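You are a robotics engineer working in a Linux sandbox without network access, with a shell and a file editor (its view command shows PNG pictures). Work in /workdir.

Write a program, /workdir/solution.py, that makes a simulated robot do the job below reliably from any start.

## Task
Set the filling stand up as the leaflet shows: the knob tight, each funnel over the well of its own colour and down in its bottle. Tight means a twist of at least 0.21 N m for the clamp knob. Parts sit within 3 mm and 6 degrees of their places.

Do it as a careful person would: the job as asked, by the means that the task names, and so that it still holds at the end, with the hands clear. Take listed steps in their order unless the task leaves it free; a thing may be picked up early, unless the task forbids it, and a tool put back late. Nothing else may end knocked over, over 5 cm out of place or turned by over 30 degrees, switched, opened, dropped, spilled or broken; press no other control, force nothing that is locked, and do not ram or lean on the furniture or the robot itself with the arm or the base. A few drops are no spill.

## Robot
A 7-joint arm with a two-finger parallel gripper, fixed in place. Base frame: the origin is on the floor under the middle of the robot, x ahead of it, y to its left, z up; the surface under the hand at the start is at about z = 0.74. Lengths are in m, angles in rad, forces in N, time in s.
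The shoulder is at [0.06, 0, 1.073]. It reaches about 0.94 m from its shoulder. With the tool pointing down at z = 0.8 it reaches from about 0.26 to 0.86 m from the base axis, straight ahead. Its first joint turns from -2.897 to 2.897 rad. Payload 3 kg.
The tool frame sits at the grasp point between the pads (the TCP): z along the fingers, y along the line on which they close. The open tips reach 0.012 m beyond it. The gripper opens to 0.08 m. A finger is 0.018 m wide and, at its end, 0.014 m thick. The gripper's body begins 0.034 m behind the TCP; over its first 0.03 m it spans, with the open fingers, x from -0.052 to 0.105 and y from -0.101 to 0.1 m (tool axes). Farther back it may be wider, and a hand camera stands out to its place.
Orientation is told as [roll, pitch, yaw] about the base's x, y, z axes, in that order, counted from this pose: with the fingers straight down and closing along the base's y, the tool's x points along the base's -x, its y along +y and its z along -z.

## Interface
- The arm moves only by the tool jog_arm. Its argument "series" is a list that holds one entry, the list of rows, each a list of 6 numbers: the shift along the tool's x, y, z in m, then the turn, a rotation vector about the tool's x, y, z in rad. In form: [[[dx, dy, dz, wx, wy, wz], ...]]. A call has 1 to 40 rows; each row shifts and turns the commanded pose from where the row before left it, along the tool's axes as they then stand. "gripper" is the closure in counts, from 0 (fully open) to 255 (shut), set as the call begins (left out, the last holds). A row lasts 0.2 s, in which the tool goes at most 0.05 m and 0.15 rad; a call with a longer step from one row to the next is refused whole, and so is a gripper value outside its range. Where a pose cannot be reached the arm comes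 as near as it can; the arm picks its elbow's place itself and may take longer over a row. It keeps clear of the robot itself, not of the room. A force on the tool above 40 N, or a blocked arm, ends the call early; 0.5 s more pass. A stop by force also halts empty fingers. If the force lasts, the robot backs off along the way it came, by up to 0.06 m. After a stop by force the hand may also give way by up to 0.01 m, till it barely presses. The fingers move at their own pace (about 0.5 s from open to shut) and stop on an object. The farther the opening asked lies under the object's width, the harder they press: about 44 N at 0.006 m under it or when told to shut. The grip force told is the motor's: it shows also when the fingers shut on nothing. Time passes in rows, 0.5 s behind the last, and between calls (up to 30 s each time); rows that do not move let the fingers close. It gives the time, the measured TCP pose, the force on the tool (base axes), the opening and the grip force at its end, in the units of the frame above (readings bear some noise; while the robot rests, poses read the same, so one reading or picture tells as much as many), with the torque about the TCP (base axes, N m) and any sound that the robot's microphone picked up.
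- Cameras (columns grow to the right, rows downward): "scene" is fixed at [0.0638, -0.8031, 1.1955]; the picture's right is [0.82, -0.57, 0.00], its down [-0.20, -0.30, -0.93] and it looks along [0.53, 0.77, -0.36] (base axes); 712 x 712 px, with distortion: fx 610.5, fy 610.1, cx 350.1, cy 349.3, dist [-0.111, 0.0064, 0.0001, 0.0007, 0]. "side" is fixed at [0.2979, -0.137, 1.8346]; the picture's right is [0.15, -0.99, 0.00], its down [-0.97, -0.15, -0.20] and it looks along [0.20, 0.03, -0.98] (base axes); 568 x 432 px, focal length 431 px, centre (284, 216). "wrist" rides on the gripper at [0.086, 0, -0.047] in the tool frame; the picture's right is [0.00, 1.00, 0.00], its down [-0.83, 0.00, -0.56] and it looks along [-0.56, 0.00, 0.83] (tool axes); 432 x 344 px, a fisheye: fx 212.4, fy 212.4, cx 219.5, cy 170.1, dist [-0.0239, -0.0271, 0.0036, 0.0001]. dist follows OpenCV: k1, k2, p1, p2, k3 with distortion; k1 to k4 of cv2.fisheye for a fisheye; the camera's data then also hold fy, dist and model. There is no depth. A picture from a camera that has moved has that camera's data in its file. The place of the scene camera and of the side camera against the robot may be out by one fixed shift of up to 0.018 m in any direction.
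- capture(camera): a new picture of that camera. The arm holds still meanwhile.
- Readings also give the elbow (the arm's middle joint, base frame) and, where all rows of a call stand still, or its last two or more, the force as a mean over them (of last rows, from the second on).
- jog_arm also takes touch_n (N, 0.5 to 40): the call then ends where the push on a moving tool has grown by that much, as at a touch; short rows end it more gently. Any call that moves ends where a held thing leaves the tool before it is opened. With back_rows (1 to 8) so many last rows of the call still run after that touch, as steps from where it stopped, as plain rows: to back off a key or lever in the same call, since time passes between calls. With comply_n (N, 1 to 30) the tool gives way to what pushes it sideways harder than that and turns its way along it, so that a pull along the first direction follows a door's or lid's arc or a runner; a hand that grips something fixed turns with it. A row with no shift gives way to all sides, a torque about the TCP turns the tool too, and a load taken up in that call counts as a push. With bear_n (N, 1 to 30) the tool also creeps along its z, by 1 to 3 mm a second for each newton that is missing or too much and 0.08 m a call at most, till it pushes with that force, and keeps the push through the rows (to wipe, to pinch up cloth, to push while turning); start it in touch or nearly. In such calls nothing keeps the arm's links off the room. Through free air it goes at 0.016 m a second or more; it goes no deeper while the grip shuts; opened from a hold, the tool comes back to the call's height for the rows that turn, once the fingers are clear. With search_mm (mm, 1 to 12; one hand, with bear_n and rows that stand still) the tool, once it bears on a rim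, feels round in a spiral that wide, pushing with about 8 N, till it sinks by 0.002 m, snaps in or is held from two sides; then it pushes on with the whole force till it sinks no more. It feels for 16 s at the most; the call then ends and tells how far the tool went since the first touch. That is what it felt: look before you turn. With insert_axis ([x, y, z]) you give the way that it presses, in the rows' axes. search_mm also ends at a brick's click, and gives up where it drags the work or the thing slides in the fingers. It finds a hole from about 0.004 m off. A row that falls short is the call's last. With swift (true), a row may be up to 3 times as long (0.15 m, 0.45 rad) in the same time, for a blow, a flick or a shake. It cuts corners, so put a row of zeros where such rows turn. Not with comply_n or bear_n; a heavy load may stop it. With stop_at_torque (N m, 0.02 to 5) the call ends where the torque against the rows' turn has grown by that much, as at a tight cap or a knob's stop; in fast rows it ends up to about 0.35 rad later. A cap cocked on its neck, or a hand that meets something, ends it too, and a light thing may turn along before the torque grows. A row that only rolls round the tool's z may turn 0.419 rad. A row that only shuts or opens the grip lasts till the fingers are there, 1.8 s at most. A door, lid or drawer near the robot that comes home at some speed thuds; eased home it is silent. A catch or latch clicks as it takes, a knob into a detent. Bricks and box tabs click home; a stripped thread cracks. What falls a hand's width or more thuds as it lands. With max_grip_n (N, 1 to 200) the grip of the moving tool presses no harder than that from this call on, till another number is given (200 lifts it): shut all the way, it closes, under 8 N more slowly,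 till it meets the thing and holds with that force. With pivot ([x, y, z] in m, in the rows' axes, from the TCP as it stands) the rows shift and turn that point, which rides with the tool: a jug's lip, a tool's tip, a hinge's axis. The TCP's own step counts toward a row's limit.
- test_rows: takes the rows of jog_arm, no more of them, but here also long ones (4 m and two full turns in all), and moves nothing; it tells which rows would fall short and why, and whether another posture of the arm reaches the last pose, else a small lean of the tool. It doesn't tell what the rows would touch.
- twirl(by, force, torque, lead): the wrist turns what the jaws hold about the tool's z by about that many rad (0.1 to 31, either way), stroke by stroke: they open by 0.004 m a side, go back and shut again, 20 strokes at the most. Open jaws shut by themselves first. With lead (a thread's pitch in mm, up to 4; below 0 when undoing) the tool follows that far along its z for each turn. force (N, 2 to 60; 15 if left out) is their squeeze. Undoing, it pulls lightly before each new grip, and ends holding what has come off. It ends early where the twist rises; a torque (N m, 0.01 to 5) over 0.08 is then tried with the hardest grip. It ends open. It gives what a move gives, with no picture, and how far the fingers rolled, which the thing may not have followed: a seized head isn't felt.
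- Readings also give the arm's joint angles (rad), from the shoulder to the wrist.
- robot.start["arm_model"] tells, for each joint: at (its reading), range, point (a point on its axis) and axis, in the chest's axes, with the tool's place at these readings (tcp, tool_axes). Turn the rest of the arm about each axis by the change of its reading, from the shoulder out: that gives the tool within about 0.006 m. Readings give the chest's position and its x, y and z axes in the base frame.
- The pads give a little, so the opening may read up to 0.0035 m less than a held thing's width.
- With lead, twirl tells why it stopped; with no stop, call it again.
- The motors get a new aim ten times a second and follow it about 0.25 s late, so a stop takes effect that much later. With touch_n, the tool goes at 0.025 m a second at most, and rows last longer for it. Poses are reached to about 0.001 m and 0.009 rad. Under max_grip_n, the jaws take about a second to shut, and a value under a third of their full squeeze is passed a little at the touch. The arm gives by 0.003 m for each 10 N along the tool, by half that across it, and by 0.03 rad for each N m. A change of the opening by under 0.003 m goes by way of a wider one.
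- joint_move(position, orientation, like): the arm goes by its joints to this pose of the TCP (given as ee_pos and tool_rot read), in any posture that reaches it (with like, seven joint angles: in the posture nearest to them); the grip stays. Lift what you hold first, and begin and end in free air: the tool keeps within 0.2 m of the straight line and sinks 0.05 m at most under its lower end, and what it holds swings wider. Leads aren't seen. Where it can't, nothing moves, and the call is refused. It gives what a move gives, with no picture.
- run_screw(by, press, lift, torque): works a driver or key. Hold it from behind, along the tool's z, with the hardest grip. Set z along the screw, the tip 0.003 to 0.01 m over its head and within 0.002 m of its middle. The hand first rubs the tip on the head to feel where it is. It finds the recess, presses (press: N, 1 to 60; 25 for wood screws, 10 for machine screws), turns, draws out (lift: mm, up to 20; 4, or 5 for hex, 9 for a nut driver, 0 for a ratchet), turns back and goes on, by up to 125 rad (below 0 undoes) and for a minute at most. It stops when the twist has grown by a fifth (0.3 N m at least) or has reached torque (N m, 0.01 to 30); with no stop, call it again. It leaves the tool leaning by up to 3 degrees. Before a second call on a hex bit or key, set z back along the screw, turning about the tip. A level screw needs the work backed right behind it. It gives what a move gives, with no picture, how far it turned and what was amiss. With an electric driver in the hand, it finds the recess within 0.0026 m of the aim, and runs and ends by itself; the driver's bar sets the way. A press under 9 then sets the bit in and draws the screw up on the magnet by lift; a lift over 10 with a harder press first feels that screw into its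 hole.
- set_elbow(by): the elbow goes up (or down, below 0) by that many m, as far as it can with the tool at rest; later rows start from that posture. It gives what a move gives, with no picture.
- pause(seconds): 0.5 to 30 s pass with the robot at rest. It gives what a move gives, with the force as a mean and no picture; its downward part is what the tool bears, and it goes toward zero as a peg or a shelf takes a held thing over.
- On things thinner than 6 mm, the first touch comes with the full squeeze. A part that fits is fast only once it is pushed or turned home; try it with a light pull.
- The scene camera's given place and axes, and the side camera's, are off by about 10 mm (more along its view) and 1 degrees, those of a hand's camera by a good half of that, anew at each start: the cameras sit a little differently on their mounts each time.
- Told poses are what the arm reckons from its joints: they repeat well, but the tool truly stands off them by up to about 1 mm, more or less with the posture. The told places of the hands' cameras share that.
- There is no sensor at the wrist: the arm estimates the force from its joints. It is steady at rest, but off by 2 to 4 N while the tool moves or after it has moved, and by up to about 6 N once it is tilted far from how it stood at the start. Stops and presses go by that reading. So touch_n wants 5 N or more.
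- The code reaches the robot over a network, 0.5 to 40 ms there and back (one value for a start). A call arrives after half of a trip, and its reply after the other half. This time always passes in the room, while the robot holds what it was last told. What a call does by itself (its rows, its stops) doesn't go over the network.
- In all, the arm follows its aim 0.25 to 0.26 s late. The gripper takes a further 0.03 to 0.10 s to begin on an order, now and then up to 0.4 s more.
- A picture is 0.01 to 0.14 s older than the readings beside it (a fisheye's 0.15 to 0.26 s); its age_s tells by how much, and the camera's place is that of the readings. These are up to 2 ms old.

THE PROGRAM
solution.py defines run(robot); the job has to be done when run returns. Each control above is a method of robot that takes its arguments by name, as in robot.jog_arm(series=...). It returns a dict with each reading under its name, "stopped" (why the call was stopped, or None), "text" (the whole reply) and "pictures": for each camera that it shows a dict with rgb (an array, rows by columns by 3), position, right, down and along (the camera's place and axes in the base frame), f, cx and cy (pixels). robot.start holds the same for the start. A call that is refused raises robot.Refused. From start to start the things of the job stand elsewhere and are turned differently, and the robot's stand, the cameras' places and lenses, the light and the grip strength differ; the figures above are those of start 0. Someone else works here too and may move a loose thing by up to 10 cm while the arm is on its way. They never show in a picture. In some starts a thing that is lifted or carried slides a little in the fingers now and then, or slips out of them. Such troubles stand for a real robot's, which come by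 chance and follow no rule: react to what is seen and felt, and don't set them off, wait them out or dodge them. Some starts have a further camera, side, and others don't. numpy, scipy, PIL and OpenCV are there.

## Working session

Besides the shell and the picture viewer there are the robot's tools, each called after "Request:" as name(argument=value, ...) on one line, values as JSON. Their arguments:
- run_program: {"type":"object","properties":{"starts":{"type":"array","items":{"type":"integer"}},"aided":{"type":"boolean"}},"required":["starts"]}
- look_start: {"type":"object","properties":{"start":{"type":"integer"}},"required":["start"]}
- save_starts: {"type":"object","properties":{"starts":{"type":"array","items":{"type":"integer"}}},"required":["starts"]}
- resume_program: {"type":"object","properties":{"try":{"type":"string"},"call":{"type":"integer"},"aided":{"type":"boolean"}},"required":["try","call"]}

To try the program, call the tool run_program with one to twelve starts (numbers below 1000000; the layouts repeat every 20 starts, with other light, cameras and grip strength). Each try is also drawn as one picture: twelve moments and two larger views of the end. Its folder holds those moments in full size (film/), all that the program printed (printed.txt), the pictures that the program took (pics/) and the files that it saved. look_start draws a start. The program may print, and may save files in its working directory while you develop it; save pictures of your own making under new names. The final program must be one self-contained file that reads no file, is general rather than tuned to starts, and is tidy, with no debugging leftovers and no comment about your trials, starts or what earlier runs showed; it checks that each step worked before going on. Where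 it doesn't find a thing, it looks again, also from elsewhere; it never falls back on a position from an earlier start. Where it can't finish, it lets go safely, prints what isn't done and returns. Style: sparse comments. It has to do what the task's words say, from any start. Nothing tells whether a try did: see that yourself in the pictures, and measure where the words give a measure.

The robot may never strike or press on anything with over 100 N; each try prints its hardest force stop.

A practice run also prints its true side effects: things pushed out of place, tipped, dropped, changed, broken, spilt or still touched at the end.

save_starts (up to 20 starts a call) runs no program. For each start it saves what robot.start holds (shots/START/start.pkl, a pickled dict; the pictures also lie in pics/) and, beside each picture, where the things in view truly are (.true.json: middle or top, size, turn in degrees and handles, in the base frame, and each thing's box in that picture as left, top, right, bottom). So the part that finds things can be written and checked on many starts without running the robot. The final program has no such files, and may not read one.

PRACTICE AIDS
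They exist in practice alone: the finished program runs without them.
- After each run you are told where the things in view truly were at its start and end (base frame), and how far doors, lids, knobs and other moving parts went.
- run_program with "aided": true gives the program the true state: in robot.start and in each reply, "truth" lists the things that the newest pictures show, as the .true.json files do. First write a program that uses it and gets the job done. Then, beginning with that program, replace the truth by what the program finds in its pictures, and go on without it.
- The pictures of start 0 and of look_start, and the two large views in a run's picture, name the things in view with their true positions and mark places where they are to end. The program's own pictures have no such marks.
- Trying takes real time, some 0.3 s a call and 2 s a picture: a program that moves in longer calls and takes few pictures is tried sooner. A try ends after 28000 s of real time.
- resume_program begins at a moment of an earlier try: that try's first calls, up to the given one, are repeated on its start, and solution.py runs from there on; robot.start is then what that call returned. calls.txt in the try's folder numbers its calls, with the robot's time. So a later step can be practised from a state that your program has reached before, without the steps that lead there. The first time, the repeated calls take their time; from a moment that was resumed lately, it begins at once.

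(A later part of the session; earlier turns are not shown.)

```bash
cd /workdir && cat src/h_find.py src/i_scene.py src/k_arm.py
```

```text
def resting(shape, tilt, yaw=0.0):
    """A turned part's pose on level ground at the origin, with its axis tilted by so much."""
    R = rot_z(yaw) @ rot([0, tilt, 0])
    return frame(R, -(R @ shape.middle) * [1, 1, 0] - UP * (shape.skin(0.002) @ R[2]).min())


class Kind:
    """How a thing is looked for: by a round key of a larger thing, or in each of the ways it can rest."""

    def __init__(self, name, shape, least, key=None, tilts=(0,), lift=0.0):
        self.name, self.shape, self.least, self.key, self.tilts, self.lift = name, shape, least, key, tilts, lift
        self.sure = 0.2 if shape.clear else 0.4


SIDE = np.pi / 2
KINDS = {k.name: k for k in (
    Kind("stand", STAND, 0.42, key=(tube(26.2, 30.2, 12, 30, 0), WELL_X, 0)),
    Kind("tube board", TUBE_BOARD, 0.36, key=(tube(20.2, 24.3, 8, 64, 0), 0.055, 0.0795)),
    Kind("ring board", RING_BOARD, 0.36, key=(tube(27.6, 31, 8, 22, 0), 0.0543, 0.049)),
    Kind("bridge", BRIDGE, 0.42, key=(Lathe([(20, 0, 1), (20, 10, 1)]), WELL_X, 0), lift=0.02),
    Kind("funnel", FUNNEL, 0.42, tilts=(0, 1.27, np.pi)),
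    Kind("cup", CUP, 0.42, tilts=(0, np.pi, 1.35)),
    Kind("knob", KNOB, 0.4, tilts=(0, np.pi, SIDE, 0.6)),
    Kind("bottle", BOTTLE, 0.28, tilts=(0, SIDE)))}
FINE, COARSE = Tile(0.048, 32), Tile(0.048, 22)


def find_leaflet(cloud):
    """The leaning sheet, as the plane that holds most of the raised points."""
    P = cloud[np.abs(cloud[:, 2] - TABLE_LEVEL - 0.16) < 0.12] - UP * TABLE_LEVEL
    best = (40, None)
    for yaw in np.radians(np.arange(0, 360, 0.5)) if len(P) else ():
        Q = P @ rot_z(yaw)
        foot = Q[:, 1] - Q[:, 2] * np.tan(LEAN)
        y = (np.argmax(np.histogram(foot, 400, (0, 2))[0]) + 0.5) * 0.005
        on = np.abs(foot - y) < 0.005
        if on.sum() > best[0]:
            place = np.percentile(Q[on, 0], [1, 99]).mean(), foot[on].mean(), TABLE_LEVEL
            best = (on.sum(), frame(rot_z(yaw)) @ frame(None, place))
    return None if best[1] is None else Body("leaflet", LEAFLET, best[1])


def find_table(views, leaflet):
    """The table top as a slab; its four edges are sought around the leaflet, which stands at the back."""
    spans = ((1, np.arange(-0.95, -0.4, 0.003), (-0.4, 0.4)), (1, np.arange(0.1, 0.4, 0.003), (-0.5, 0.5)),
             (0, np.arange(-1.2, -0.3, 0.003), (-0.45, 0.1)), (0, np.arange(0.3, 1.2, 0.003), (-0.45, 0.1)))

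    def edge(pose, k, offsets, span):
        P = np.zeros((len(offsets), 40, 3))
        P[..., k], P[..., 1 - k] = offsets[:, None], np.linspace(*span, 40)
        P, total, count = apply(pose, P), 0.0, 20.0
        for v in views:
            uv, n = v.across(P, pose[:3, 1 - k])
            f = sample(v.canvas(False), uv) * (norm(P - v.eye) < 0.8)[..., None]
            total, count = total + (f[..., :2] * probe(n)).sum((1, 2)), count + f[..., 2].sum(1)
        score = total / count
        return score.max(), offsets[np.argmax(score)] if score.max() > 0.12 else offsets[np.argmin(np.abs(offsets))]

    poses = frame(leaflet.pose[:3, :3] @ rot_z(np.radians(np.arange(-9, 9.1, 0.75))), (*leaflet.pose[:2, 3], TABLE_LEVEL))
    pose = max(poses, key=lambda T: edge(T, *spans[0])[0])
    front, back, left, right = (edge(pose, *s)[1] for s in spans)
    return Body("table", Shape(Block((right - left, back - front, 0.04), (0, 0, -0.02), step=0.008)),
                pose @ frame(None, ((left + right) / 2, (front + back) / 2, 0)))


def spread_over(table, step, inset):
    x, y = (np.linspace(-h, h, int(np.ceil(2 * h / step)) + 1) for h in table.shape.hi[:2] - inset)
    return apply(table.pose, np.stack(np.meshgrid(x, y, [0.0]), -1).reshape(-1, 3))


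def swing(kind, spot, views, level):
    """The larger thing, turned about the place where its key was seen till its outline fits best."""
    _, x, y = kind.key
    P, D = kind.shape.edges(100 * UP)
    flat = np.flatnonzero(np.abs(D[:, 2]) < 0.5)
    P, D = (a[flat[::len(flat) // 200 + 1]] for a in (P, D))
    turns = frame(rot_z(np.radians(np.arange(0, 360, 2))), (*spot[:2], level))
    poses = np.concatenate([turns @ frame(None, (s * x, -y, 0)) for s in (-1, 1)])
    score = sum(v.response(apply(poses, P), D @ np.swapaxes(poses[:, :3, :3], 1, 2), sigma=1.0).mean(1) for v in views)
    return Body(kind.name, kind.shape, poses[np.argmax(score)], score.max() / len(views))


def tint(views, P, others=()):
    """Above 0 where the points look green, below 0 where they look orange."""
    colours = np.concatenate([sample(v.rgb, v.project(P[v.sees(P, others)])) for v in views]).astype(float)
    return np.mean((colours[:, 1] - colours[:, 0]) / (colours[:, :2].sum(1) + 20)) if len(colours) else 0.0


def wells_tint(stand, views):
    return [tint(views, apply(stand.pose, circle(0.0282, 0.029, 0.006, x)[0])) for x in (-WELL_X, WELL_X)]


def funnel_tint(funnel, views, others=()):
    return tint(views, apply(funnel.pose, np.concatenate([circle(0.028, z, 0.01)[0] for z in (0.058, 0.068, 0.078)])), others)


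def leeway(body, shift, turn):
    """The ways in which a thing at rest may be off its supposed pose."""
    if KINDS[body.name].key:
        return freedom((shift, shift, 0.001), (0, 0, turn))
    return np.vstack([freedom((shift, shift, 0.004)), freedom((0, 0, 0), (turn, turn, 0), body.pose[:3, :3])])


def lengthwise(body, views, others):
    """The likeliest places of a lying bottle along its own axis, for either way round."""
    shifts = np.outer(np.arange(-0.12, 0.12, 0.0015), body.pose[:3, 2])
    for turned in (body, body.at(body.pose @ frame(rot([np.pi, 0, 0]), 2 * body.shape.middle))):
        outlines = [(v, *v.outline(turned, others)) for v in views]
        score = sum(v.response(P + shifts[:, None], D, True, 1.0).sum(1) / norm(body.middle - v.eye) for v, P, D in outlines)
        yield body.at(shifted(turned.pose, shifts[np.argmax(score)]))


class Finder:
    def __init__(self, views, known=(), table=None):
        self.canvases, self.known = [v.fresh() for v in views], []
        for v in self.canvases if table else ():
            v.wipe(table)
        for body in known:
            self.explain(body)

    def explain(self, body):
        self.known.append(body)
        solid = Body("", Shape(*body.shape.parts[1:]), body.pose) if "board" in body.name else body
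        for v in self.canvases:
            v.wipe(body)
            v.cover(solid)

    def views(self, point, most=5):
        return facing(self.canvases, point, most)

    def clashes(self, body):
        skin = apply(body.pose, body.shape.skin(0.012))
        return skin[:, 2].min() < TABLE_LEVEL - 0.006 or any(b.sdf(skin).min() < -0.006 or body.sdf(b.middle[None])[0] < 0
                                                             for b in self.known if body.shape.clear or not b.shape.clear)

    def vivid(self, centres):
        """The places near which something strongly green or orange is still unexplained."""
        votes = np.zeros(len(centres))
        for v in self.canvases:
            red = v.log[..., 0] - v.log[..., 1]
            y, x = np.nonzero(cv2.erode(((red < -0.12) | (red > 0.38)) * v.free, np.ones((2, 2))))
            P = v.on_level(np.c_[x, y][::len(x) // 2000 + 1], TABLE_LEVEL + 0.04)
            votes += (np.abs(P[:, None, :2] - centres[:, :2]).max(2) < 0.08).sum(0) > 5
        return centres[votes >= min(2, len(self.canvases))]

    def spotted(self, P, bright):
        """For each row of points, the share of the views that show a spot near one of them."""
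        total, count = 0.0, 8.0
        for v in self.canvases:
            far, uv = norm(P - v.eye), v.project(P)
            weight = (sample(blur(v.free.astype(np.float32), 3), uv) * (far < 0.6) / far ** 2).mean(1)
            miss = np.where(sample(v.lit, uv) > 0, sample(v.spots(bright), uv) * far / v.f[0], 1).min(1)
            total, count = total + weight * np.exp(-(miss / (0.025 if bright else 0.005)) ** 4), count + weight
        return total / count

    def peaks(self, centres, height, bright):
        """The few places near the centres over which the views agree on a spot."""
        P = (centres[:, None] + Tile(0.048, 12 if bright else 20).shifts).reshape(-1, 3)
        score, found = self.spotted(P[:, None] + UP * height, bright), []
        for k in np.argsort(-score)[:600]:
            if score[k] > 0.12 and len(found) < 4 and all(norm(P[k] - p) > 0.06 for p in found):
                found.append(P[k])
        return np.reshape(found, (-1, 3))

    def guesses(self, kind, tilt, centres):
        if kind.name == "knob" and not tilt:
            return [Body("knob", KNOB, frame(None, p + 0.004 * UP)) for p in self.peaks(centres, 0.022, False)]
        if kind.name == "bottle":
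            centres = self.peaks(centres, 0.045 if tilt else 0.118, True)
            centres = (centres[:, None] + Tile(0.09, 2 if tilt else 1).shifts).reshape(-1, 3)
        if kind.key:
            key = Body("", Shape(kind.key[0]), frame(None, UP * kind.lift))
            spots = [(s.middle, self.views(s.middle, 4)) for s in candidates([key], self.canvases, centres, FINE, 8)]
            swung = [swing(kind, p, views, TABLE_LEVEL + kind.lift) for p, views in spots if views]
            return sorted(swung, key=lambda b: -b.score)[:3]
        yaws = np.radians(np.arange(0, 180, 5) if kind.name == "bottle" else np.arange(0, 360, 15)) if 0 < tilt < np.pi else [0]
        pose = shifted(resting(kind.shape, tilt), UP * 0.003)
        bodies = [Body(kind.name, kind.shape, frame(rot_z(a)) @ pose) for a in yaws]
        return candidates(bodies, self.canvases, centres, FINE if len(yaws) == 1 else COARSE, 5, 5 if len(yaws) == 1 else 4)

    def settle(self, guess, views):
        """The best fit near the guess."""
        upright = abs(guess.pose[2, 2]) > 0.9
        turn = 0.02 if KINDS[guess.name].key else 0.15 if guess.name in ("cup", "knob") or not upright else 0.01
        body = fit(guess, views, leeway(guess, 0.003, turn), self.known, tries=200, rounds=4)
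        if body.name == "bottle" and not upright and body.score > 0.1:
            others = [fit(b, views, leeway(b, 0.002, 0.03), self.known, tries=120, rounds=3)
                      for b in lengthwise(body, views, self.known)]
            body = max(others + [body], key=lambda b: b.score)
        if body.name == "stand":
            orange, green = wells_tint(body, views)
            body = body.at(body.pose @ frame(rot_z(np.pi * (orange > green))), body.score * (abs(orange - green) > 0.1))
        if body.name == "funnel":
            body.tint = funnel_tint(body, views, self.known)
            body.score *= not -0.15 < body.tint < 0.04
        body.score *= min(1, 2 * shown(body, views, self.known) / (shown(body, views) + 0.01)) * (not self.clashes(body))
        return body

    def judge(self, guess):
        """Fits the guess; a bottle's highlight and a knob's hole count towards its score."""
        views = self.views(guess.middle)
        body = self.settle(guess, views) if views else guess.at(guess.pose, 0.0)
        upright = abs(body.pose[2, 2]) > 0.9
        if body.score > 0.05 and body.name == "bottle":
            line = apply(body.pose, np.outer([0.118] if upright else np.arange(0.01, 0.13, 0.015), UP))
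            body.score += 0.3 * self.spotted(line[None] + UP * 0.02 * (not upright), True)[0]
        if body.score > 0.05 and body.name == "knob" and upright:
            body.score += 0.3 * self.spotted(body.middle[None, None] + 0.009 * UP, False)[0]
        return body

    def pin(self, part, others):
        """The part's exact pose in close views, at its supposed place or next to it."""
        views, place = self.canvases, part.middle * [1, 1, 0]
        self.known += others
        for v in views:
            for body in others:
                v.wipe(body, [part])
        guesses = [part] + [b for b in candidates([part.at(shifted(part.pose, -place))], views, [place], FINE, 1)
                            if norm(b.middle - part.middle) > 0.004]
        if part.name == "knob":
            guesses.append(part.at(part.pose @ frame(rot([np.pi, 0, 0]), 0.024 * UP)))
        best = max((self.settle(g, views) for g in guesses), key=lambda b: b.score)
        if norm(best.middle - part.middle) > 0.004:
            best = max(best, self.settle(best, views), key=lambda b: b.score)
        if part.name != "bridge" and best.pose[2, 2] > 0.98 and best.score > 0.1:
            plumb = best.at(nudge(best.pose, best.middle, np.r_[0, 0, 0, rotvec(turn_between(best.pose[:3, 2], UP))]))
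            plumb = refine(plumb, views, leeway(plumb, 0.002, 0), self.known, (1.2, 1.0, 0.8))
            if best.pose[2, 2] > 0.9985 or plumb.score > support(best, views, self.known) - 0.015:
                best = plumb.at(plumb.pose, best.score)
        return best

    def find(self, name, centres, count=1):
        kind, pool, found = KINDS[name], [], []
        centres = np.c_[centres[:, :2], np.full(len(centres), TABLE_LEVEL)]
        if name == "funnel":
            centres = self.vivid(centres)
        for tilt in kind.tilts:
            pool += [self.judge(g) for g in self.guesses(kind, tilt, centres)]
            pool.sort(key=lambda b: -b.score)
            note("pool", *pool[:4]) if len(centres) < 60 else None
            sure = kind.least if tilt == kind.tilts[-1] else kind.least + 0.1
            for body in pool:
                if body.score > sure and len(found) < count and not self.clashes(body) and \
                        all(norm(body.middle - f.middle) > 0.04 for f in found):
                    found.append(body)
                    self.explain(body)
            if len(found) == count:
                break
        return found


def balls(lo, hi, radius):
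    """Balls (x, y, z, radius) that fill a box."""
    ticks = [np.linspace(a + radius, b - radius, int(np.ceil((b - a - 2 * radius) / radius / 1.3)) + 1)
             for a, b in zip(lo, hi)]
    P = np.stack(np.meshgrid(*ticks), -1).reshape(-1, 3)
    return np.c_[P, np.full(len(P), radius)]


PALM = np.vstack([balls((-22, -103, -70), (22, 103, -34), 12), balls((-32, -103, -110), (32, 103, -62), 20),
                  balls((-52, -16, -83), (-30, 16, -44), 10),
                  balls((-44, -95, -146), (44, -45, -106), 20),
                  [(95, 0, -61, 22), (72, 0, -78, 14), (48, 0, -89, 14), (0, 0, -130, 46), (0, 0, -170, 46),
                   (0, 55, -120, 16), (0, 90, -118, 20)]]) / 1000
FINGER = np.vstack([balls((-9, 0, -9), (9, 14, 12), 4), balls((-10, 1, -20), (10, 20, -4), 7),
                    balls((-11, 1, -36), (11, 26, -16), 7),
                    [(x, y, 11, 1) for x in (-8, 8) for y in (1, 13)]]) / 1000
PROP = Shape(Block((0.36, 0.13, 0.12), (0, 0.135, 0.06), step=0.1), Block((0.42, 0.2, 0.002), (0, 0.1, 0.001), step=0.1))
HAND = np.vstack([PALM, FINGER, FINGER * [1, -1, 1, 1]])
SPREAD = np.outer(np.repeat([0, 0.5, -0.5], [len(PALM), len(FINGER), len(FINGER)]), [0, 1, 0, 0])


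def hand_balls(opening):
    return HAND + np.multiply.outer(opening, SPREAD)


def part_balls(shape, pose):
    P = apply(pose, shape.skin(0.011))
    return np.c_[P, np.zeros(len(P))]


class Scene:
    """Everything that the arm has to keep off."""

    def __init__(self, table, column):
        self.table, self.level, self.column, self.bodies = table, table.pose[2, 3], column, []

    def named(self, name):
        return [b for b in self.bodies if b.name == name]

    def near(self, body, distance):
        return [b for b in self.bodies if b is not body and b.name != "prop" and
                b.sdf(body.middle[None])[0] < distance + body.shape.reach]

    def clearance(self, P, radius, skip=(), most=0.08):
        """The least gap between each row of balls and the room."""
        wall = self.table.shape.hi[1] - 0.02 - (P - self.table.pose[:3, 3]) @ self.table.pose[:3, 1]
        column = np.hypot(np.hypot(P[..., 0] - self.column[0], P[..., 1] - self.column[1]),
                          np.maximum(P[..., 2] - self.column[2], 0)) - 0.11
        d = np.minimum(np.minimum(P[..., 2] - self.level, wall), column)
        for body in self.bodies:
            if body not in skip:
                Q = apply(inv(body.pose), P)
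                near = np.maximum(body.shape.lo - Q, Q - body.shape.hi).max(-1) < np.minimum(radius + most, d)
                if near.any():
                    d[near] = np.minimum(d[near], body.shape.sdf(Q[near]))
        return np.minimum((d - radius).min(-1), most)

    def gap(self, tools, load, skip=(), most=0.08):
        return self.clearance(apply(tools, load[:, :3]), load[:, 3], skip, most)


class Mishap(Exception):
    """A step went wrong in a way that another try may mend."""


class Lost(Exception):
    """The job can't be finished."""


class Arm:
    STILL = [0.0] * 6

    def __init__(self, robot):
        self.robot, self.state, self.kin, self.mount = robot, robot.start, Kinematics(robot.start), np.eye(4)
        self.told_camera = inv(self.pose) @ View(robot.start["pictures"]["wrist"]).told

    @property
    def pose(self):
        return frame(Rotation.from_euler("xyz", self.state["tool_rot"]).as_matrix() @ TOOL_DOWN, self.state["ee_pos"])

    @property
    def q(self):
        return np.array(self.state["joint angles"])

    @property
    def opening(self):
        return self.state["gripper_width"]

    def do(self, control, **args):
        """Runs one control and tells why it was stopped, if it was."""
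        try:
            self.state = getattr(self.robot, control)(**args)
        except self.robot.Refused as why:
            raise Mishap(f"{control} was refused: {why}") from why
        return self.state["stopped"]

    def jog(self, rows, **args):
        return self.do("jog_arm", series=[rows], **args)

    def slide(self, *goals, step=0.02, **args):
        """Goes straight from goal to goal; true if it got to the last unhindered."""
        poses = [self.pose]
        for goal in goals:
            far, turn = gap(poses[-1], goal)
            poses += list(blend(poses[-1], goal, np.linspace(0, 1, int(max(far / step, turn / 0.08)) + 2)[1:]))
        steps = inv(np.array(poses[:-1])) @ poses[1:]
        rows = np.c_[steps[:, :3, 3], rotvec(steps[:, :3, :3])].tolist()
        return not any(self.jog(rows[i:i + 40], **args) for i in range(0, len(rows), 40))

    def swing(self, goal):
        """Goes by the joints, in legs short enough to stay on the straight way between the postures."""
        start = self.q
        legs = int(np.max(np.abs(goal - start) / [0.7, 0.6, 0.7, 0.7, 1.0, 1.0, 2.0])) + 1
        for q in np.linspace(start, goal, legs + 1)[1:]:
            T = self.kin.fk(q)
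            angles = Rotation.from_matrix(T[:3, :3] @ TOOL_DOWN).as_euler("xyz")
            stopped = self.do("joint_move", position=T[:3, 3].tolist(), orientation=angles.tolist(), like=q.tolist())
            if stopped:
                raise Mishap(f"a move was stopped: {stopped}")

    def open(self, opening=0.08):
        self.jog([self.STILL], gripper=int(255 * max(0.0, 1 - opening / 0.08)))

    def shut(self, force):
        """Closes gently till the pads touch, and only then squeezes."""
        before = np.inf
        while self.opening < before - 0.001:
            before = self.opening
            self.jog([self.STILL], gripper=255, max_grip_n=6)
        self.jog([self.STILL], gripper=255, max_grip_n=force)

    def hand(self):
        return Body("hand", hand_shape(self.opening), self.pose)

    def look(self):
        self.do("pause", seconds=0.5)
        return Picture(self.robot.capture(camera="wrist")["pictures"]["wrist"], self.mount, self.hand())
```

```bash
cd /workdir && cat src/j_plan.py
```

```text
def grasps_across(width, lo, hi, leans, floor=-99, ceiling=999, balance=None, slide=0, final=True):
    """Many grasps across the stretch from lo to hi of a part's axis (mm, degrees); the pads keep
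    between floor and ceiling. Gives their tool poses in the part's frame, widths, flaws and `final`."""
    rng, n = np.random.default_rng(0), 16000
    plain = np.meshgrid(np.arange(-135, 136, 15), np.arange(0, 360, 15), np.linspace(lo - 5, hi + 5, 11), [0], [0])
    wild = (rng.uniform(-150, 150, n), rng.uniform(0, 360, n), rng.uniform(lo - 9, hi + 9, n),
            rng.uniform(-8, 8, n), rng.uniform(-slide, slide, n))
    lean, turn, h, x, along = (np.r_[a.ravel(), b] for a, b in zip(plain, wild))
    c, s = np.cos(np.radians(lean)), np.sin(np.radians(lean))
    t = np.linspace(lo, hi, hi - lo + 1)[:, None] - h
    u, w = x * c + t * s, x * s - t * c
    overlap = ((np.abs(u) <= 6) & (w >= -6) & (w <= 9)).sum(0)
    below, above = np.where(c > 0, 12, -9) * c + 9 * np.abs(s), np.where(c > 0, 9, -12) * c + 9 * np.abs(s)
    k = (overlap > 3) & (h - below > floor) & (h + above < ceiling) & (np.abs(lean) >= leans[0]) & (np.abs(lean) <= leans[1])
    flaw = np.maximum(1 - overlap / 10, 0) + 0.04 * np.abs(x) + 0.008 * np.abs(along)
    flaw += 0.003 * np.abs(h - (lo + hi) / 2) if balance is None else 0.015 * np.abs(h - balance)
    tools = frame(rot_z(np.radians(np.round(turn / 180) * 180 if slide else turn))) @ \
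        frame(rot(np.outer(np.radians(lean), [0, 1, 0])) @ TOOL_DOWN, np.c_[x + along, 0 * x, h] / 1000)
    return tools[k], np.full(k.sum(), width / 1000), flaw[k], np.full(k.sum(), final)


GRASPS = {name: [np.concatenate(column) for column in zip(*bands)] for name, bands in {
    "bottle": [grasps_across(26, 129, 154, (0, 100), floor=128),
               grasps_across(49, 6, 106, (40, 140), balance=70, final=False)],
    "bridge": [grasps_across(52, 0, 10, (0, 50), slide=50)],
    "knob": [grasps_across(31, 6, 18, (0, 150), floor=0)],
    "funnel": [grasps_across(58, 54, 80, (0, 150)),
               grasps_across(11, 2, 28, (40, 150), ceiling=30, balance=55, final=False)],
    "cup": [grasps_across(54.6, 21, 33, (0, 150), floor=21.5)]}.items()}
RESTS = {"bottle": (0, SIDE), "bridge": (0,), "knob": (0,), "funnel": (1.27,), "cup": (0, 1.35)}


def lean_cost(tools):
    lean = np.arccos(np.clip(-tools[..., 2, 2], -1, 1))
    return np.where(lean < 1.7, 0.3 * lean + 0.4 * lean ** 2, np.inf)


def squared(part, pose, heading):
    """The same pose of a turned part, with its x axis in the upright plane through its axis."""
    if part.name == "bridge":
        return pose
    axis = pose[:3, 2]
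    y = unit(np.cross(axis, rot_z(heading)[:, 0] if abs(axis[2]) > 0.999 else UP))
    return frame(np.c_[np.cross(y, axis), y, axis], pose[:3, 3])


class Stance:
    """The tool at a part that lies at `pose`, the shifts by which it leaves, and the posture at their end."""

    def __init__(self, cost, pose, tool, way, q, width, opening):
        self.cost, self.pose, self.tool, self.way, self.q = cost, pose, tool, way, q
        self.width, self.opening, self.grasp, self.entered = width, opening, inv(pose) @ tool, False


class Goal:
    """Where a part is to go: down into a seat from `rise` over it, or just onto the table."""

    def __init__(self, pose, rise=None, fixture=()):
        self.pose, self.rise, self.fixture = pose, rise, fixture


class Planner:
    def __init__(self, kin, scene):
        self.kin, self.scene = kin, scene
        p, a = kin.point, kin.axis
        wrist = np.array([(0, -0.005), (0, 0.04), (0, 0.08), (-0.06, 0.08), (-0.11, 0.06), (-0.16, 0.025)])
        self.links = [(3, np.array([p[3], p[4] - 0.34 * a[4], p[4] - 0.27 * a[4], p[4] - 0.2 * a[4]]), 0.065),
                      (4, p[4] + wrist @ a[4:6], 0.054),
                      (5, kin.tool[:3, 3] - np.outer([0.2, 0.24], kin.tool[:3, 2]), 0.05)]

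    def heading(self, P):
        return np.arctan2(P[..., 1] - self.kin.shoulder[1], P[..., 0] - self.kin.shoulder[0])

    def postures(self, tools, swivel=0.0):
        q = np.tile([0, 0.3, 0, 1.9, 0, 0.9, 0.0], (len(tools), 1))
        q[:, 0], q[:, 2] = self.heading(tools[:, :3, 3] - 0.2 * tools[:, :3, 2]) - 0.6 * swivel, swivel
        R = np.swapaxes(self.kin.fk(q)[:, :3, :3], 1, 2) @ tools[:, :3, :3]
        middle = (self.kin.lo[6] + self.kin.hi[6]) / 2
        q[:, 6] = middle + wrap(np.arctan2(R[:, 1, 0] - R[:, 0, 1], R[:, 0, 0] + R[:, 1, 1]) - middle)
        return self.kin.ik(tools, q, margin=0.1)

    @staticmethod
    def stretch(elbow):
        return np.where(elbow > 0.58, 2 * np.maximum(1.15 - elbow, 0) ** 2, np.inf)

    def least_stretch(self, tools):
        """The stretch of the arm for these tool poses at best, from the lengths of its links alone."""
        d = tools[:, :3, 3] - 0.207 * tools[:, :3, 2] - self.kin.shoulder
        axial = (d * tools[:, :3, 2]).sum(1)
        far = np.hypot(axial, np.sqrt(np.maximum((d * d).sum(1) - axial ** 2, 0)) - 0.088)
        return self.stretch(0.467 + 2 * np.arccos(np.minimum(far / 0.7194, 1)))

    def strain(self, q):
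        room = np.minimum(q - self.kin.lo, self.kin.hi - q)
        return 6 * (np.maximum(0.4 - room, 0) ** 2).sum(-1) + self.stretch(q[..., 3])

    def link_gap(self, q, skip=()):
        chain = self.kin.chain(q)
        P = np.concatenate([apply(chain[k], points) for k, points, _ in self.links], -2)
        radii = np.concatenate([np.full(len(points), r) for _, points, r in self.links])
        return self.scene.clearance(P, radii, skip)

    def gap(self, q, load, skip=()):
        return np.minimum(self.link_gap(q, skip), self.scene.gap(self.kin.fk(q), load, skip))

    def hand_gap(self, part, pose, tools, openings):
        """The hand's room towards the part itself, and towards everything else."""
        hand = hand_balls(openings)
        P = apply(tools, hand[..., :3])
        return (part.at(pose).sdf(P) - hand[..., 3]).min(-1), self.scene.clearance(P, hand[..., 3], [part], 0.015)

    def openings(self, part, pose, tools, widths):
        """How far the fingers can open at each tool pose, and a price for tight quarters."""
        cost, opening = np.full(len(tools), np.inf), np.zeros(len(tools))
        k = np.flatnonzero(self.scene.gap(tools, PALM[PALM[:, 3] > 0.013], [part], 0.002) > 0.0015)
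        for spare, price in ((0.009, 0.5), (0.014, 0.2), (0.022, 0)):
            k = k[np.minimum(*self.hand_gap(part, pose, tools[k], widths[k] + spare)) > 0.0015]
            room, raised = (self.hand_gap(part, pose, shifted(tools[k], z * UP), widths[k] + spare)[1] for z in (0, 0.012))
            tight = price + 1.6 * (1 - raised / 0.015) ** 2 + 150 * np.maximum(0.004 - room, 0)
            opening[k] = np.where(tight < cost[k], widths[k] + spare, opening[k])
            cost[k] = np.minimum(cost[k], tight)
        k = np.flatnonzero(cost < np.inf)
        cost[k[self.hand_gap(part, pose, tools[k], widths[k])[0] < -0.0012]] = np.inf
        return cost, opening

    def stances(self, part, goal, tools, widths, prior):
        """The usable ones of the tool poses at the part, were it at the goal, with the cheapest first."""
        cost, opening = self.openings(part, goal.pose, tools, widths)
        cost += prior
        k = np.argsort(cost)[:np.isfinite(cost).sum()]
        k = np.r_[k[:30], k[30::len(k) // 30 + 1]]
        back = unit(UP - tools[:, :3, 2] + 1e-6)
        ways = np.stack([0 * back + 0.02 * UP, 0.02 * UP + 0.08 * back if goal.rise is None else 0 * back + goal.rise * UP], 1)
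        stops = [0 * back] + [ways[:, 0] + s * (ways[:, 1] - ways[:, 0]) for s in np.linspace(0, 1, 6)]
        load, skip = part_balls(part.shape, goal.pose), [part, *goal.fixture]
        sunk = min(0.002, self.scene.gap(np.eye(4), load, skip) - 0.001)
        for shifts in stops[1:]:
            k = k[np.minimum(*self.hand_gap(part, goal.pose, shifted(tools[k], shifts[k]), opening[k])) > 0.0015]
            k = k[self.scene.gap(frame(None, shifts[k]), load, skip, 0.01) > sunk]
        found = []
        for swivels in ((0,), (-1.3, -0.7, 0.7, 1.3)):
            i, swivel = np.repeat(k, len(swivels)), np.tile(swivels, len(k))
            q, ok = self.postures(tools[i], swivel)
            extra = np.zeros(len(i))
            for shifts in stops[::2]:
                i, q, extra, swivel = i[ok], q[ok], extra[ok], swivel[ok]
                q, ok = self.kin.ik(shifted(tools[i], shifts[i]), q, margin=0.08, steps=15)
                room = self.link_gap(q, [part])
                extra = np.maximum(extra, self.strain(q) + np.maximum(1 - room / 0.04, 0) + 0.3 * np.abs(swivel))
                ok &= (room > 0.01) & (extra < np.inf)
            found += [Stance(cost[j] + e, goal.pose, tools[j], ways[j], posture, widths[j], opening[j])
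                      for j, posture, e in zip(i[ok], q[ok], extra[ok])]
            if not len(k) or any(s.cost < cost[k].min() + 0.5 for s in found):
                break
        return sorted(found, key=lambda s: s.cost)

    def placing(self, part, goal, grasp, width):
        """The stances for bringing the part to the goal in this grasp, turned any way that makes no odds."""
        turns = frame(rot_z(np.radians(np.arange(0, 360, 180 if part.name == "bridge" else 10))))
        tools = squared(part, goal.pose, self.heading(goal.pose[:3, 3])) @ turns @ grasp
        tools = tools[np.isfinite(lean_cost(tools) + self.least_stretch(tools))]
        return self.stances(part, goal, tools, np.full(len(tools), width), lean_cost(tools))

    def picks(self, part, pose, final, effort):
        """Yields a least cost and stances for taking the part up, batch by batch, the likeliest first."""
        grasps, widths, flaws, finals = GRASPS[part.name]
        tools = squared(part, pose, self.heading(pose[:3, 3])) @ grasps
        prior = flaws + lean_cost(tools)
        rank = prior + self.least_stretch(tools) + (np.where(finals, lean_cost(grasps), np.inf) if final else 0)
        rank[apply(tools, hand_balls(0.03)[::7, :3])[..., 2].min(1) < self.scene.level + 0.002] = np.inf
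        for k in np.split(np.argsort(rank)[:np.isfinite(rank).sum()], [120, 500, 1400, 3000, 5500, 9000])[:effort]:
            if len(k):
                yield rank[k[0]], self.stances(part, Goal(pose), tools[k], widths[k], prior[k])

    def transfer(self, part, pose, goals, effort=7):
        """The cheapest way to one of the goals: (cost, stance for the pick, goal)."""
        best, tried = (np.inf, None, None), []
        for least, stances in self.picks(part, pose, True, effort):
            for pick in stances:
                lean = np.arctan2((pick.grasp[:3, 0] * [0, 0, 1]).sum(), -pick.grasp[2, 2])
                mark = np.r_[lean / 0.2, pick.grasp[2, 3] / 0.004]
                if pick.cost + 0.15 < best[0] and len(tried) < 4 * effort and all(norm(mark - m) > 1 for m in tried):
                    tried.append(mark)
                    for goal in goals:
                        place = self.placing(part, goal, pick.grasp, pick.width)
                        if place and pick.cost + place[0].cost < best[0]:
                            best = (pick.cost + place[0].cost, pick, goal)
            if best[0] < least + 0.7:
                break
        return best

    def free_spots(self, part, count):
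        """Roomy places on the table within easy reach."""
        P = spread_over(self.scene.table, 0.02, 0.11)
        room = np.min([b.sdf(P + 0.01 * UP) - 0.06 * (b.name == "stand") for b in self.scene.bodies if b is not part], 0)
        far = norm(P[:, :2] - self.kin.shoulder[:2])
        score, spots = np.minimum(room, 0.15) - 0.4 * np.abs(far - 0.55) - 0.04 * norm(P - part.middle), []
        for k in np.argsort(-score):
            if room[k] > part.shape.reach and len(spots) < count and all(norm(P[k] - s) > 0.1 for s in spots):
                spots.append(P[k])
        return spots

    def rests(self, part):
        """Goals on free table, in the ways in which the part can lie, and in empty holders."""
        turns = {tilt: np.radians([0, 45, 90, 135, 180, 225, 270, 315] if tilt else
                                  [0, 45, 90, 135] if part.name == "bridge" else [0]) for tilt in RESTS[part.name]}
        rests = [Goal(shifted(resting(part.shape, tilt, self.heading(p) + yaw), p + 0.002 * UP))
                 for p in self.free_spots(part, 2) for tilt in turns for yaw in turns[tilt]]
        for board in self.scene.named("tube board") if part.name == "funnel" else ():
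            for holder in board.shape.parts[1:]:
                pose = shifted(board.pose @ holder.pose, 0.01 * UP)
                if all(norm(f.pose[:2, 3] - pose[:2, 3]) > 0.05 for f in self.scene.named("funnel")):
                    rests.append(Goal(pose, 0.09, [board]))
        return rests

    def rest_for(self, part, grasp, width):
        """The handiest place to put the part down as it is held."""
        tilt = np.arccos(np.clip(part.pose[2, 2], -1, 1))
        makeshifts = [Goal(shifted(resting(part.shape, tilt, self.heading(p) + yaw), p + 0.002 * UP))
                      for p in self.free_spots(part, 3) for yaw in (0, SIDE, np.pi, -SIDE)]
        for rests in (self.rests(part), makeshifts):
            costs = [min([s.cost for s in self.placing(part, rest, grasp, width)] + [np.inf]) for rest in rests]
            if min(costs + [np.inf]) < np.inf:
                return rests[np.argmin(costs)]
        raise Lost(f"there is no place for the {part.name}")

    def staging(self, part, goals):
        """The cheapest way to a free place on the table from which one of the goals can be reached."""
        picks = []
        for least, stances in self.picks(part, part.pose, False, 7):
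            picks = sorted(picks + stances, key=lambda s: s.cost)
            if picks and picks[0].cost < least + 0.7:
                break
        best, onward = (np.inf, None, None), {}
        for pick in picks[:1] + picks[4::len(picks) // 3 + 1]:
            ways = [(s.cost, rest) for rest in self.rests(part) for s in self.placing(part, rest, pick.grasp, pick.width)[:1]]
            for cost, rest in sorted(ways, key=lambda w: w[0])[:6]:
                key = rest.pose.tobytes()
                if key not in onward and pick.cost + cost + 0.5 < best[0]:
                    changed = abs(rest.pose[2, 2] - part.pose[2, 2]) > 0.5
                    onward[key] = min(self.transfer(part, rest.pose, goals, 2)[0] if goals else 0, 8 - 2 * changed)
                if pick.cost + cost + onward.get(key, np.inf) < best[0]:
                    best = (pick.cost + cost + onward[key], pick, rest)
            if best[0] < pick.cost + 3:
                break
        return best

    def route(self, start, goal, load, skip=()):
        """Postures to go by; the room kept around the arm widens away from both ends."""
        ends = np.array([start, goal])
        tips, gaps = self.kin.fk(ends), np.minimum(self.gap(ends, load, skip), 0.02) - 0.003
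        inward = -rot_z(self.heading(tips[:, :3, 3]))[:, :, 0]
        raised = [ends] + [self.kin.ik(shifted(tips, h * UP + r * inward), ends, 0.1)[0]
                           for h, r in ((0.07, 0), (0.14, 0), (0.15, 0.06), (0.26, 0.12))]
        routes = [[start] + [a[0]] * (a is not ends) + [b[1]] * (b is not ends) + [goal] for a in raised for b in raised]
        vias = np.random.default_rng(0).normal(ends.mean(0) - [0, 0.6, 0, 0, 0, 0, 0], 0.4, (40, 7))
        detours = [[start, raised[i % 5][0], np.clip(via, self.kin.lo + 0.2, self.kin.hi - 0.2), raised[i % 5][1], goal]
                   for i, via in enumerate(vias)]
        known = {}

        def clear(a, b, slope, most):
            key = a.tobytes() + b.tobytes()
            if key not in known:
                q = np.linspace(a, b, int(norm((b - a) * [1, 1, 0.7, 0.7, 0.4, 0.4, 0.2]) / 0.025) + 2)
                known[key] = self.gap(q, load, skip), norm(self.kin.fk(q)[:, None, :3, 3] - tips[:, :3, 3])
            room, away = known[key]
            return (room >= np.minimum((gaps + slope * away).min(1), most)).all()

        def cost(way):
            """Short ways are best; what is carried had better stay low and over the table."""
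            length = (norm(np.diff(way, axis=0)) + 0.1).sum() + 2 * sum(q[1] < -0.7 for q in way)
            if len(load) == len(HAND):
                return length
            P = apply(inv(self.scene.table.pose), self.kin.fk(np.linspace(way[:-1], way[1:], 6))[..., :3, 3].reshape(-1, 3))
            return length + 10 * P[:, 2].max() + 20 * max(0.12 + (np.abs(P[:, :2]) - self.scene.table.shape.hi[:2]).max(), 0)

        first = (routes, 0.35, 0.07) if len(load) == len(HAND) else (routes, 0.22, 0.045)
        for options, slope, most in (first, (routes, 0.1, 0.03), (routes + detours, 0.05, 0.02), (routes + detours, 0.02, 0.008)):
            for way in sorted(options, key=cost):
                if all(clear(a, b, slope, most) for a, b in zip(way, way[1:])):
                    return way[1:]
        return None

    def outlooks(self, body, distance, count, camera, q, load, skip=(), taken=()):
        """Postures from which the camera sees the body well, from different sides."""
        angles = np.stack(np.meshgrid([0, -0.35], np.radians(np.arange(0, 360, 30)), [0, 0.3], [1, 1.3]), -1).reshape(-1, 4)
        R = rot_z(self.heading(body.middle)) @ rot(np.outer(angles[:, 0], [0, 1, 0])) @ rot_z(angles[:, 1]) @ \
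            rot(np.outer(angles[:, 2], [0, 1, 0])) @ TOOL_DOWN
        along = R @ camera[:3, 2]
        eyes = body.middle - distance * angles[:, 3:] * along
        tools = frame(R, eyes - R @ camera[:3, 3])
        postures, ok = self.postures(tools)
        cost = np.where(ok & (self.gap(postures, load, skip) > 0.03), self.strain(postures), np.inf)
        cost += 2 * (angles[:, 3] - 1) + 3 * np.maximum(along[:, 2] + 0.75, 0)
        P, others = apply(body.pose, body.shape.skin(body.shape.reach / 2.5)), self.scene.near(body, 0.1)
        for k in np.flatnonzero(cost < np.inf):
            hidden = [b.hides(eyes[k], P, -0.001) for b in others if b not in skip and not b.shape.clear]
            cost[k] += 2 * np.any(hidden, 0).mean() if hidden else 0
        chosen, taken = [], list(taken)
        for _ in range(count):
            alike = sum(2.5 * np.exp(-(norm(along - d) / 0.55) ** 2) for d in taken)
            total = cost + alike + 0.15 * norm(postures - (chosen[-1] if chosen else q))
            k = np.argmin(total)
            if total[k] < np.inf:
                chosen.append(postures[k])
                taken.append(along[k])
        return chosen
```

```bash
cd /workdir && cat src/l_look.py src/y_dev.py
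```

```text
WANTED = {"stand": 1, "tube board": 1, "bridge": 1, "ring board": 1, "funnel": 2, "cup": 2, "knob": 1, "bottle": 2}
# Survey views: bearing from the workplace, reach, height, pitch and yaw of the hand.
SWEEPS = ([(a, 0.48, 1.10, 0.25, 0) for a in (-0.76, -0.38, 0, 0.38, 0.76)] +
          [(a, 0.69, 1.07, 0.2, 0) for a in (0.7, 0.35, 0, -0.35, -0.7)] +
          [(a, 0.66, 1.08, 0, 1.7) for a in (-0.6, -0.05)] + [(a, 0.66, 1.08, 0, -1.7) for a in (0.6, 0.05)],
          [(a, 0.73, 1.07, 0.15, 1.1) for a in (-1, -0.55, -0.1, 0.35)] +
          [(a, 0.73, 1.07, 0.15, -1.1) for a in (1, 0.55, 0.1, -0.35)] +
          [(a, 0.5, 1.07, 0.1, -2.2) for a in (-0.8, -0.25, 0.25, 0.8)])


def merged(base, riders):
    """The body together with the opaque ones of the riders."""
    pieces = list(base.shape.parts)
    for body in riders:
        for piece in map(copy.copy, () if body.shape.clear else body.shape.parts):
            piece.pose = inv(base.pose) @ body.pose @ piece.pose
            pieces.append(piece)
    return Body(base.name, Shape(*pieces), base.pose)


def on_table(body):
    return body.at(shifted(body.pose, UP * (TABLE_LEVEL - body.pose[2, 3])))


def centred(part, grip):
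    """The part's pose in the tool's frame, once the pads have squared it up between them."""
    nearest = np.array([0, 0, np.clip(inv(grip)[2, 3], 0, part.shape.hi[2])])
    pivot = apply(grip, nearest[None])[0]
    a = grip[:3, 1] if part.name == "bridge" else grip[:3, 2]
    b = np.array([0, np.sign(a[1]), 0]) if part.name == "bridge" else unit(a * [1, 0, 1])
    return nudge(grip, pivot, np.r_[0, -pivot[1], 0, rotvec(turn_between(a, b))])


def slid(part, canvases, proof):
    """The held part's pose in the tool's frame, if each picture favours another than the supposed one by `proof`."""
    part, y = Body(part.name, HELD_BOTTLE if part.shape.clear else part.shape, part.pose), np.array([0, 1.0, 0])
    ways = np.vstack([freedom((0.001, 0.0002, 0.001)), 0.012 * np.r_[np.cross(y, part.middle), y]])
    kept = search(part, canvases, 0.4 * ways, tries=80, rounds=2)
    fits = [fit(part, canvases, wide * ways, tries=300, rounds=5) for wide in (1.5, 5)]
    body = max(fits, key=lambda b: b.score - 5 * norm(b.middle - part.middle))
    gain = min(support(body, [v]) - support(kept, [v]) for v in canvases)
    note("held", part.name, support(kept, canvases), body.score, gain, (body.middle - part.middle) * 1000, gap(body.pose, part.pose))
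    return centred(part, body.pose) if gain > proof + 0.03 * part.shape.clear and body.score > KINDS[part.name].sure else None


class Lookout:
    """Knows where things are, and moves the camera to keep that knowledge fresh."""

    def __init__(self, robot):
        self.arm, self.scene, self.planner, self.stand = Arm(robot), None, None, None
        self.held, self.grip, self.felt, self.fitted = None, None, None, []
        scene = View(robot.start["pictures"]["scene"])
        aim = scene.on_level(scene.c, TABLE_LEVEL + 0.11) - self.arm.kin.shoulder
        self.bearing = np.arctan2(aim[1], aim[0])

    def load(self):
        hand = hand_balls(self.arm.opening)
        return hand if self.held is None else np.vstack([hand, part_balls(self.held.shape, self.grip)])

    def travel(self, q):
        route = self.planner.route(self.arm.q, q, self.load(), [self.held])
        if route is None:
            raise Mishap("no free way")
        for posture in route:
            self.arm.swing(posture)

    def look(self):
        view = self.arm.look()
        if self.held is not None:
            self.held.pose = self.arm.pose @ self.grip
            view.hand = merged(view.hand, [self.held])
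        return view

    def others(self, body, distance=np.inf):
        return [b for b in self.scene.near(body, distance) if b is not self.held]

    def sweep(self, stations):
        views, planner = [], self.planner or Planner(self.arm.kin, None)
        for bearing, reach, height, pitch, yaw in stations:
            turn = rot_z(self.bearing + bearing)
            tool = frame(turn @ rot([0, pitch, 0]) @ rot_z(yaw) @ TOOL_DOWN,
                         self.arm.kin.shoulder * [1, 1, 0] + turn @ [reach, 0, height])
            q, ok = planner.postures(tool[None])
            if ok[0] and (self.planner is None or self.planner.gap(q, self.load(), [self.held])[0] > 0.02):
                (self.arm.swing if self.planner is None else self.travel)(q[0])
                views.append(self.look())
        return views

    def survey(self):
        self.arm.slide(shifted(self.arm.pose, UP * max(0.01, 1.1 - self.arm.pose[2, 3])), gripper=0)
        views = []
        for stations in SWEEPS:
            views += self.sweep(stations)
            if self.scene is None:
                self.furnish(views)
            if self.stand is None and self.scene is not None and self.gather(views, ["stand"]):
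                self.stand = self.scene.named("stand")[0]
                self.tune([(on_table(self.stand), views)])
            if self.stand is not None and self.gather(views, WANTED):
                break
        if self.stand is None:
            raise Mishap("the stand wasn't found")
        note("survey", *self.scene.bodies[2:])
        before, close = on_table(self.stand), self.locate_stand()
        self.tune([(before, views), (on_table(self.stand), close)])

    def furnish(self, views):
        """Calibrates the camera, and sets the scene up with the leaflet and the table."""
        self.arm.mount, cloud = calibrate(views)
        for v in views:
            v.remount(self.arm.mount)
        leaflet = find_leaflet(cloud)
        if leaflet is not None:
            leaflet = fit(leaflet, views, freedom((0.015, 0.002, 0), (0, 0, 0.005), leaflet.pose[:3, :3]))
            table = find_table(Finder(views, [leaflet]).canvases, leaflet)
            self.scene = Scene(table, self.arm.kin.shoulder)
            self.scene.bodies += [leaflet, Body("prop", PROP, leaflet.pose)]
            self.planner = Planner(self.arm.kin, self.scene)

    def tune(self, sightings):
        self.arm.mount = trim(self.arm.mount, sightings)
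        self.stand.pose = sightings[-1][0].pose
        note("mount", self.arm.mount[:3, 3] * 1000, self.stand)

    def gather(self, views, names):
        """Adds the things of these kinds that the scene still lacks; true if then none is missing."""
        finder = Finder(views, self.others(self.scene.table), self.scene.table)
        for name in names:
            lacking = WANTED[name] - len(self.scene.named(name))
            if lacking:
                self.scene.bodies += finder.find(name, spread_over(self.scene.table, 0.094, 0.1), lacking)
        return all(len(self.scene.named(name)) == WANTED[name] for name in names)

    def inspect(self, body, distance, count):
        camera = self.arm.told_camera @ self.arm.mount
        views = []
        for q in self.planner.outlooks(body, distance, count, camera, self.arm.q, self.load(), [self.held]):
            self.travel(q)
            views.append(self.look())
        return views

    def move(self, body, pose):
        for rider in self.fitted if body is self.stand else ():
            rider.pose = pose @ np.linalg.solve(body.pose, rider.pose)
        body.pose = pose

    def find_again(self, body, views, distance):
        """Finds a thing that is no longer at its place, within that distance of it."""
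        centres = spread_over(self.scene.table, 0.094, 0.08)
        centres = centres[norm(centres[:, :2] - body.middle[:2]) < distance]
        known = [b for b in self.others(body) if body is not self.stand or b not in self.fitted]
        finder = Finder(views, known, self.scene.table)
        found = [b for b in finder.find(body.name, centres, 1 + bool(body.tint)) if b.tint * body.tint >= 0]
        note("find again", body.name, distance, *found)
        if found:
            self.move(body, found[0].pose)
        return bool(found)

    def hunt(self, body):
        """Yields each time that the thing may be where the scene has it, searching ever wider in between."""
        if body.score:
            yield
            below = body.at(frame(None, np.r_[body.middle[:2], TABLE_LEVEL] - body.shape.middle * [1, 1, 0]))
            if self.find_again(body, self.inspect(below, 0.33, 4), 0.22):
                yield
        views = []
        for stations in SWEEPS:
            views += self.sweep(stations)
            if self.find_again(body, views, np.inf):
                yield

    def recheck(self, target, views):
        """Follows up the things around the target that these views should show, but don't."""
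        for body in self.others(target, 0.2):
            if body.name in KINDS and body not in self.fitted and not (body is self.stand and self.fit_stand(views, 0.002)):
                near, others = facing(views, body.middle, 3), self.others(body, 0.15)
                if near and shown(body, near, others) > 0.6:
                    score = refine(body, near, leeway(body, 0.002, 0.02), others, (2.5, 1.5, 1.0)).score
                    note("recheck", body.name, score) if score < KINDS[body.name].least else None
                    if score < 0.55 * KINDS[body.name].least:
                        self.find_again(body, views, 0.18)

    def confirm(self, part, views):
        """Fits the part in close views; false if it isn't there."""
        best = Finder(views, table=self.scene.table).pin(part, self.others(part, 0.12))
        note("confirm", best, gap(best.pose, part.pose))
        felt = part is self.felt and norm(best.middle - part.middle) < 0.008
        if best.score < KINDS[part.name].sure * (0.4 if felt else 1) or best.tint * part.tint < 0:
            return False
        part.pose, part.score = best.pose, best.score
        return True

    def locate(self, part):
        """Pins the part down in close views, and gives those."""
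        for _ in self.hunt(part):
            views = self.inspect(part, 0.19 + 0.3 * part.shape.reach, 3)
            if views:
                self.recheck(part, views)
                if self.confirm(part, views):
                    return views
        raise Lost(f"the {part.name} wasn't found")

    def fit_stand(self, views, shift):
        """Fits the stand in the views; false if they don't show it at its place."""
        others = [b for b in self.others(self.stand, 0.1) if b not in self.fitted]
        body = merged(self.stand, self.fitted)
        if shown(self.stand, views, others + self.fitted) < 0.2:
            return False
        body = fit(body, views, freedom((shift, shift, 0.0003), (0, 0, 6 * shift)), others, tries=160, rounds=3)
        note("stand", body, gap(body.pose, self.stand.pose))
        if body.score > KINDS["stand"].least:
            self.move(self.stand, body.pose)
        return body.score > KINDS["stand"].least

    def locate_stand(self):
        for _ in self.hunt(self.stand):
            views = self.inspect(self.stand, 0.28, 3)
            if self.fit_stand(views, 0.003):
                return views
        raise Lost("the stand wasn't found")

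    def in_hand(self, view):
        """The picture in the tool's frame, without the edges of the things behind the held part."""
        canvas = view.fresh(self.arm.hand())
        for body in self.others(self.held, 0.25):
            canvas.wipe(body, [self.held])
        canvas.pose = self.arm.told_camera @ self.arm.mount
        canvas.eye, canvas.hand = canvas.pose[:3, 3], canvas.hand.at(np.eye(4))
        return canvas

    def fit_held(self, view, proof):
        """Follows a part that has slid or swung between the pads, if a second picture bears that out."""
        arm, canvases = self.arm, [self.in_hand(view)]
        if slid(self.held.at(self.grip), canvases, proof) is None:
            return
        tool = arm.pose
        arm.slide(shifted(tool, 0.025 * UP), touch_n=9)
        canvases.append(self.in_hand(self.look()))
        arm.slide(tool, touch_n=9)
        grip = slid(self.held.at(self.grip), canvases, proof)
        if grip is not None:
            # Glass doesn't show how far it has slid along its axis; that is left to touch.
            along = (inv(grip) - inv(self.grip))[2, 3] * self.held.shape.clear
            self.grip = grip @ frame(None, along * UP)
        self.held.pose = arm.pose @ self.grip


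import pickle, time, traceback, resource
LOG=[]; TRUTH={}; CUR=[]; NOTES=open('notes.txt','w')
def _fmt(x):
    if isinstance(x,Body):
        s='%s %.2f'%(x.name,x.score)
        T=[t for t in CUR+list(TRUTH.values()) if x.name.split()[-1] in t['name'].split()[-1]]
        tilt=np.degrees(np.arccos(np.clip(x.pose[2,2],-1,1)))
        mid=x.middle if x.name!='stand' else x.pose[:3,3]+0.1055*UP
        if T:
            t=min(T,key=lambda t:norm(np.array(t['centre'])-mid))
            s+=' err%s t%.1f/%d'%(np.round((mid-t['centre'])*1000,1).tolist(),tilt,t['tilt'])
            if x.name in('stand','bridge'): s+=' y%.1f'%wrap(np.degrees(np.arctan2(x.pose[1,0],x.pose[0,0]))-t['yaw'],180)
        else: s+=' at%s t%.1f'%(np.round(mid,3).tolist(),tilt)
        return s+';'
    if isinstance(x,(float,np.floating)): return '%.4g'%x
    if isinstance(x,tuple): return '(%.1fmm %.1fdeg)'%(x[0]*1000,np.degrees(x[1]))
    if isinstance(x,np.ndarray): return str(np.round(x,2).tolist())
    return str(x)[:70]
def note(*a): print('%d'%len(LOG),*map(_fmt,a),file=NOTES,flush=True)
class Spy:
    def __init__(s,robot): s.robot=robot; s.start=robot.start; s.Refused=robot.Refused; s.see(robot.start)
    def see(s,r):
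        if r.get('truth') and r.get('pictures'):
            CUR[:]=r['truth']
            for t in r['truth']:
                same=[k for k in TRUTH if k[0]==t['name'] and norm(np.array(TRUTH[k]['centre'])-t['centre'])<0.03]
                TRUTH[same[0] if same else (t['name'],len(TRUTH))]=t
    def __getattr__(s,name):
        def call(**kw):
            try: r=getattr(s.robot,name)(**kw)
            except s.Refused as e: LOG.append((name,kw,str(e))); raise
            s.see(r); k={a:b for a,b in r.items() if a!='pictures'}
            k['pictures']={c:dict(p,rgb=cv2.imencode('.png',np.asarray(p['rgb']))[1]) for c,p in (r.get('pictures') or {}).items()}
            LOG.append((name,kw,k))
            new=[a for a in r if a not in KEYS and not a.startswith(('joints allow','stopped in','taken'))]
            if new: note('KEYS',*[f'{a}={r[a]}' for a in new])
            return r
        return call
KEYS={'t','ee_pos','tool_rot','wrist_force','torque','gripper_width','finger_force','joint angles','elbow','mean force','stopped','text','pictures','truth','chest position','chest axes','fingers rolled','strokes','stops so far'}
JOBS=[]; _init=Job.__init__
def _i(s,r): JOBS.append(s); _init(s,r)
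Job.__init__=_i
_run=run; _print=print
def print(*a,**k):
    _print(*a,**k)
    if 'file' not in k: _print(len(LOG),'PRINT',*a,file=NOTES,flush=True)
def run(robot):
    try: _run(Spy(robot))
    except Exception: print(traceback.format_exc()[-900:])
    finally:
        print('cpu %.0f calls %d t %.0f'%(time.process_time(),len(LOG),max([l[2].get('t',0) for l in LOG if isinstance(l[2],dict)]+[0])))
        if type(robot).__name__!='R': pickle.dump(dict(start=robot.start,log=LOG,mount=JOBS[0].arm.mount),open('log.pkl','wb'))
```

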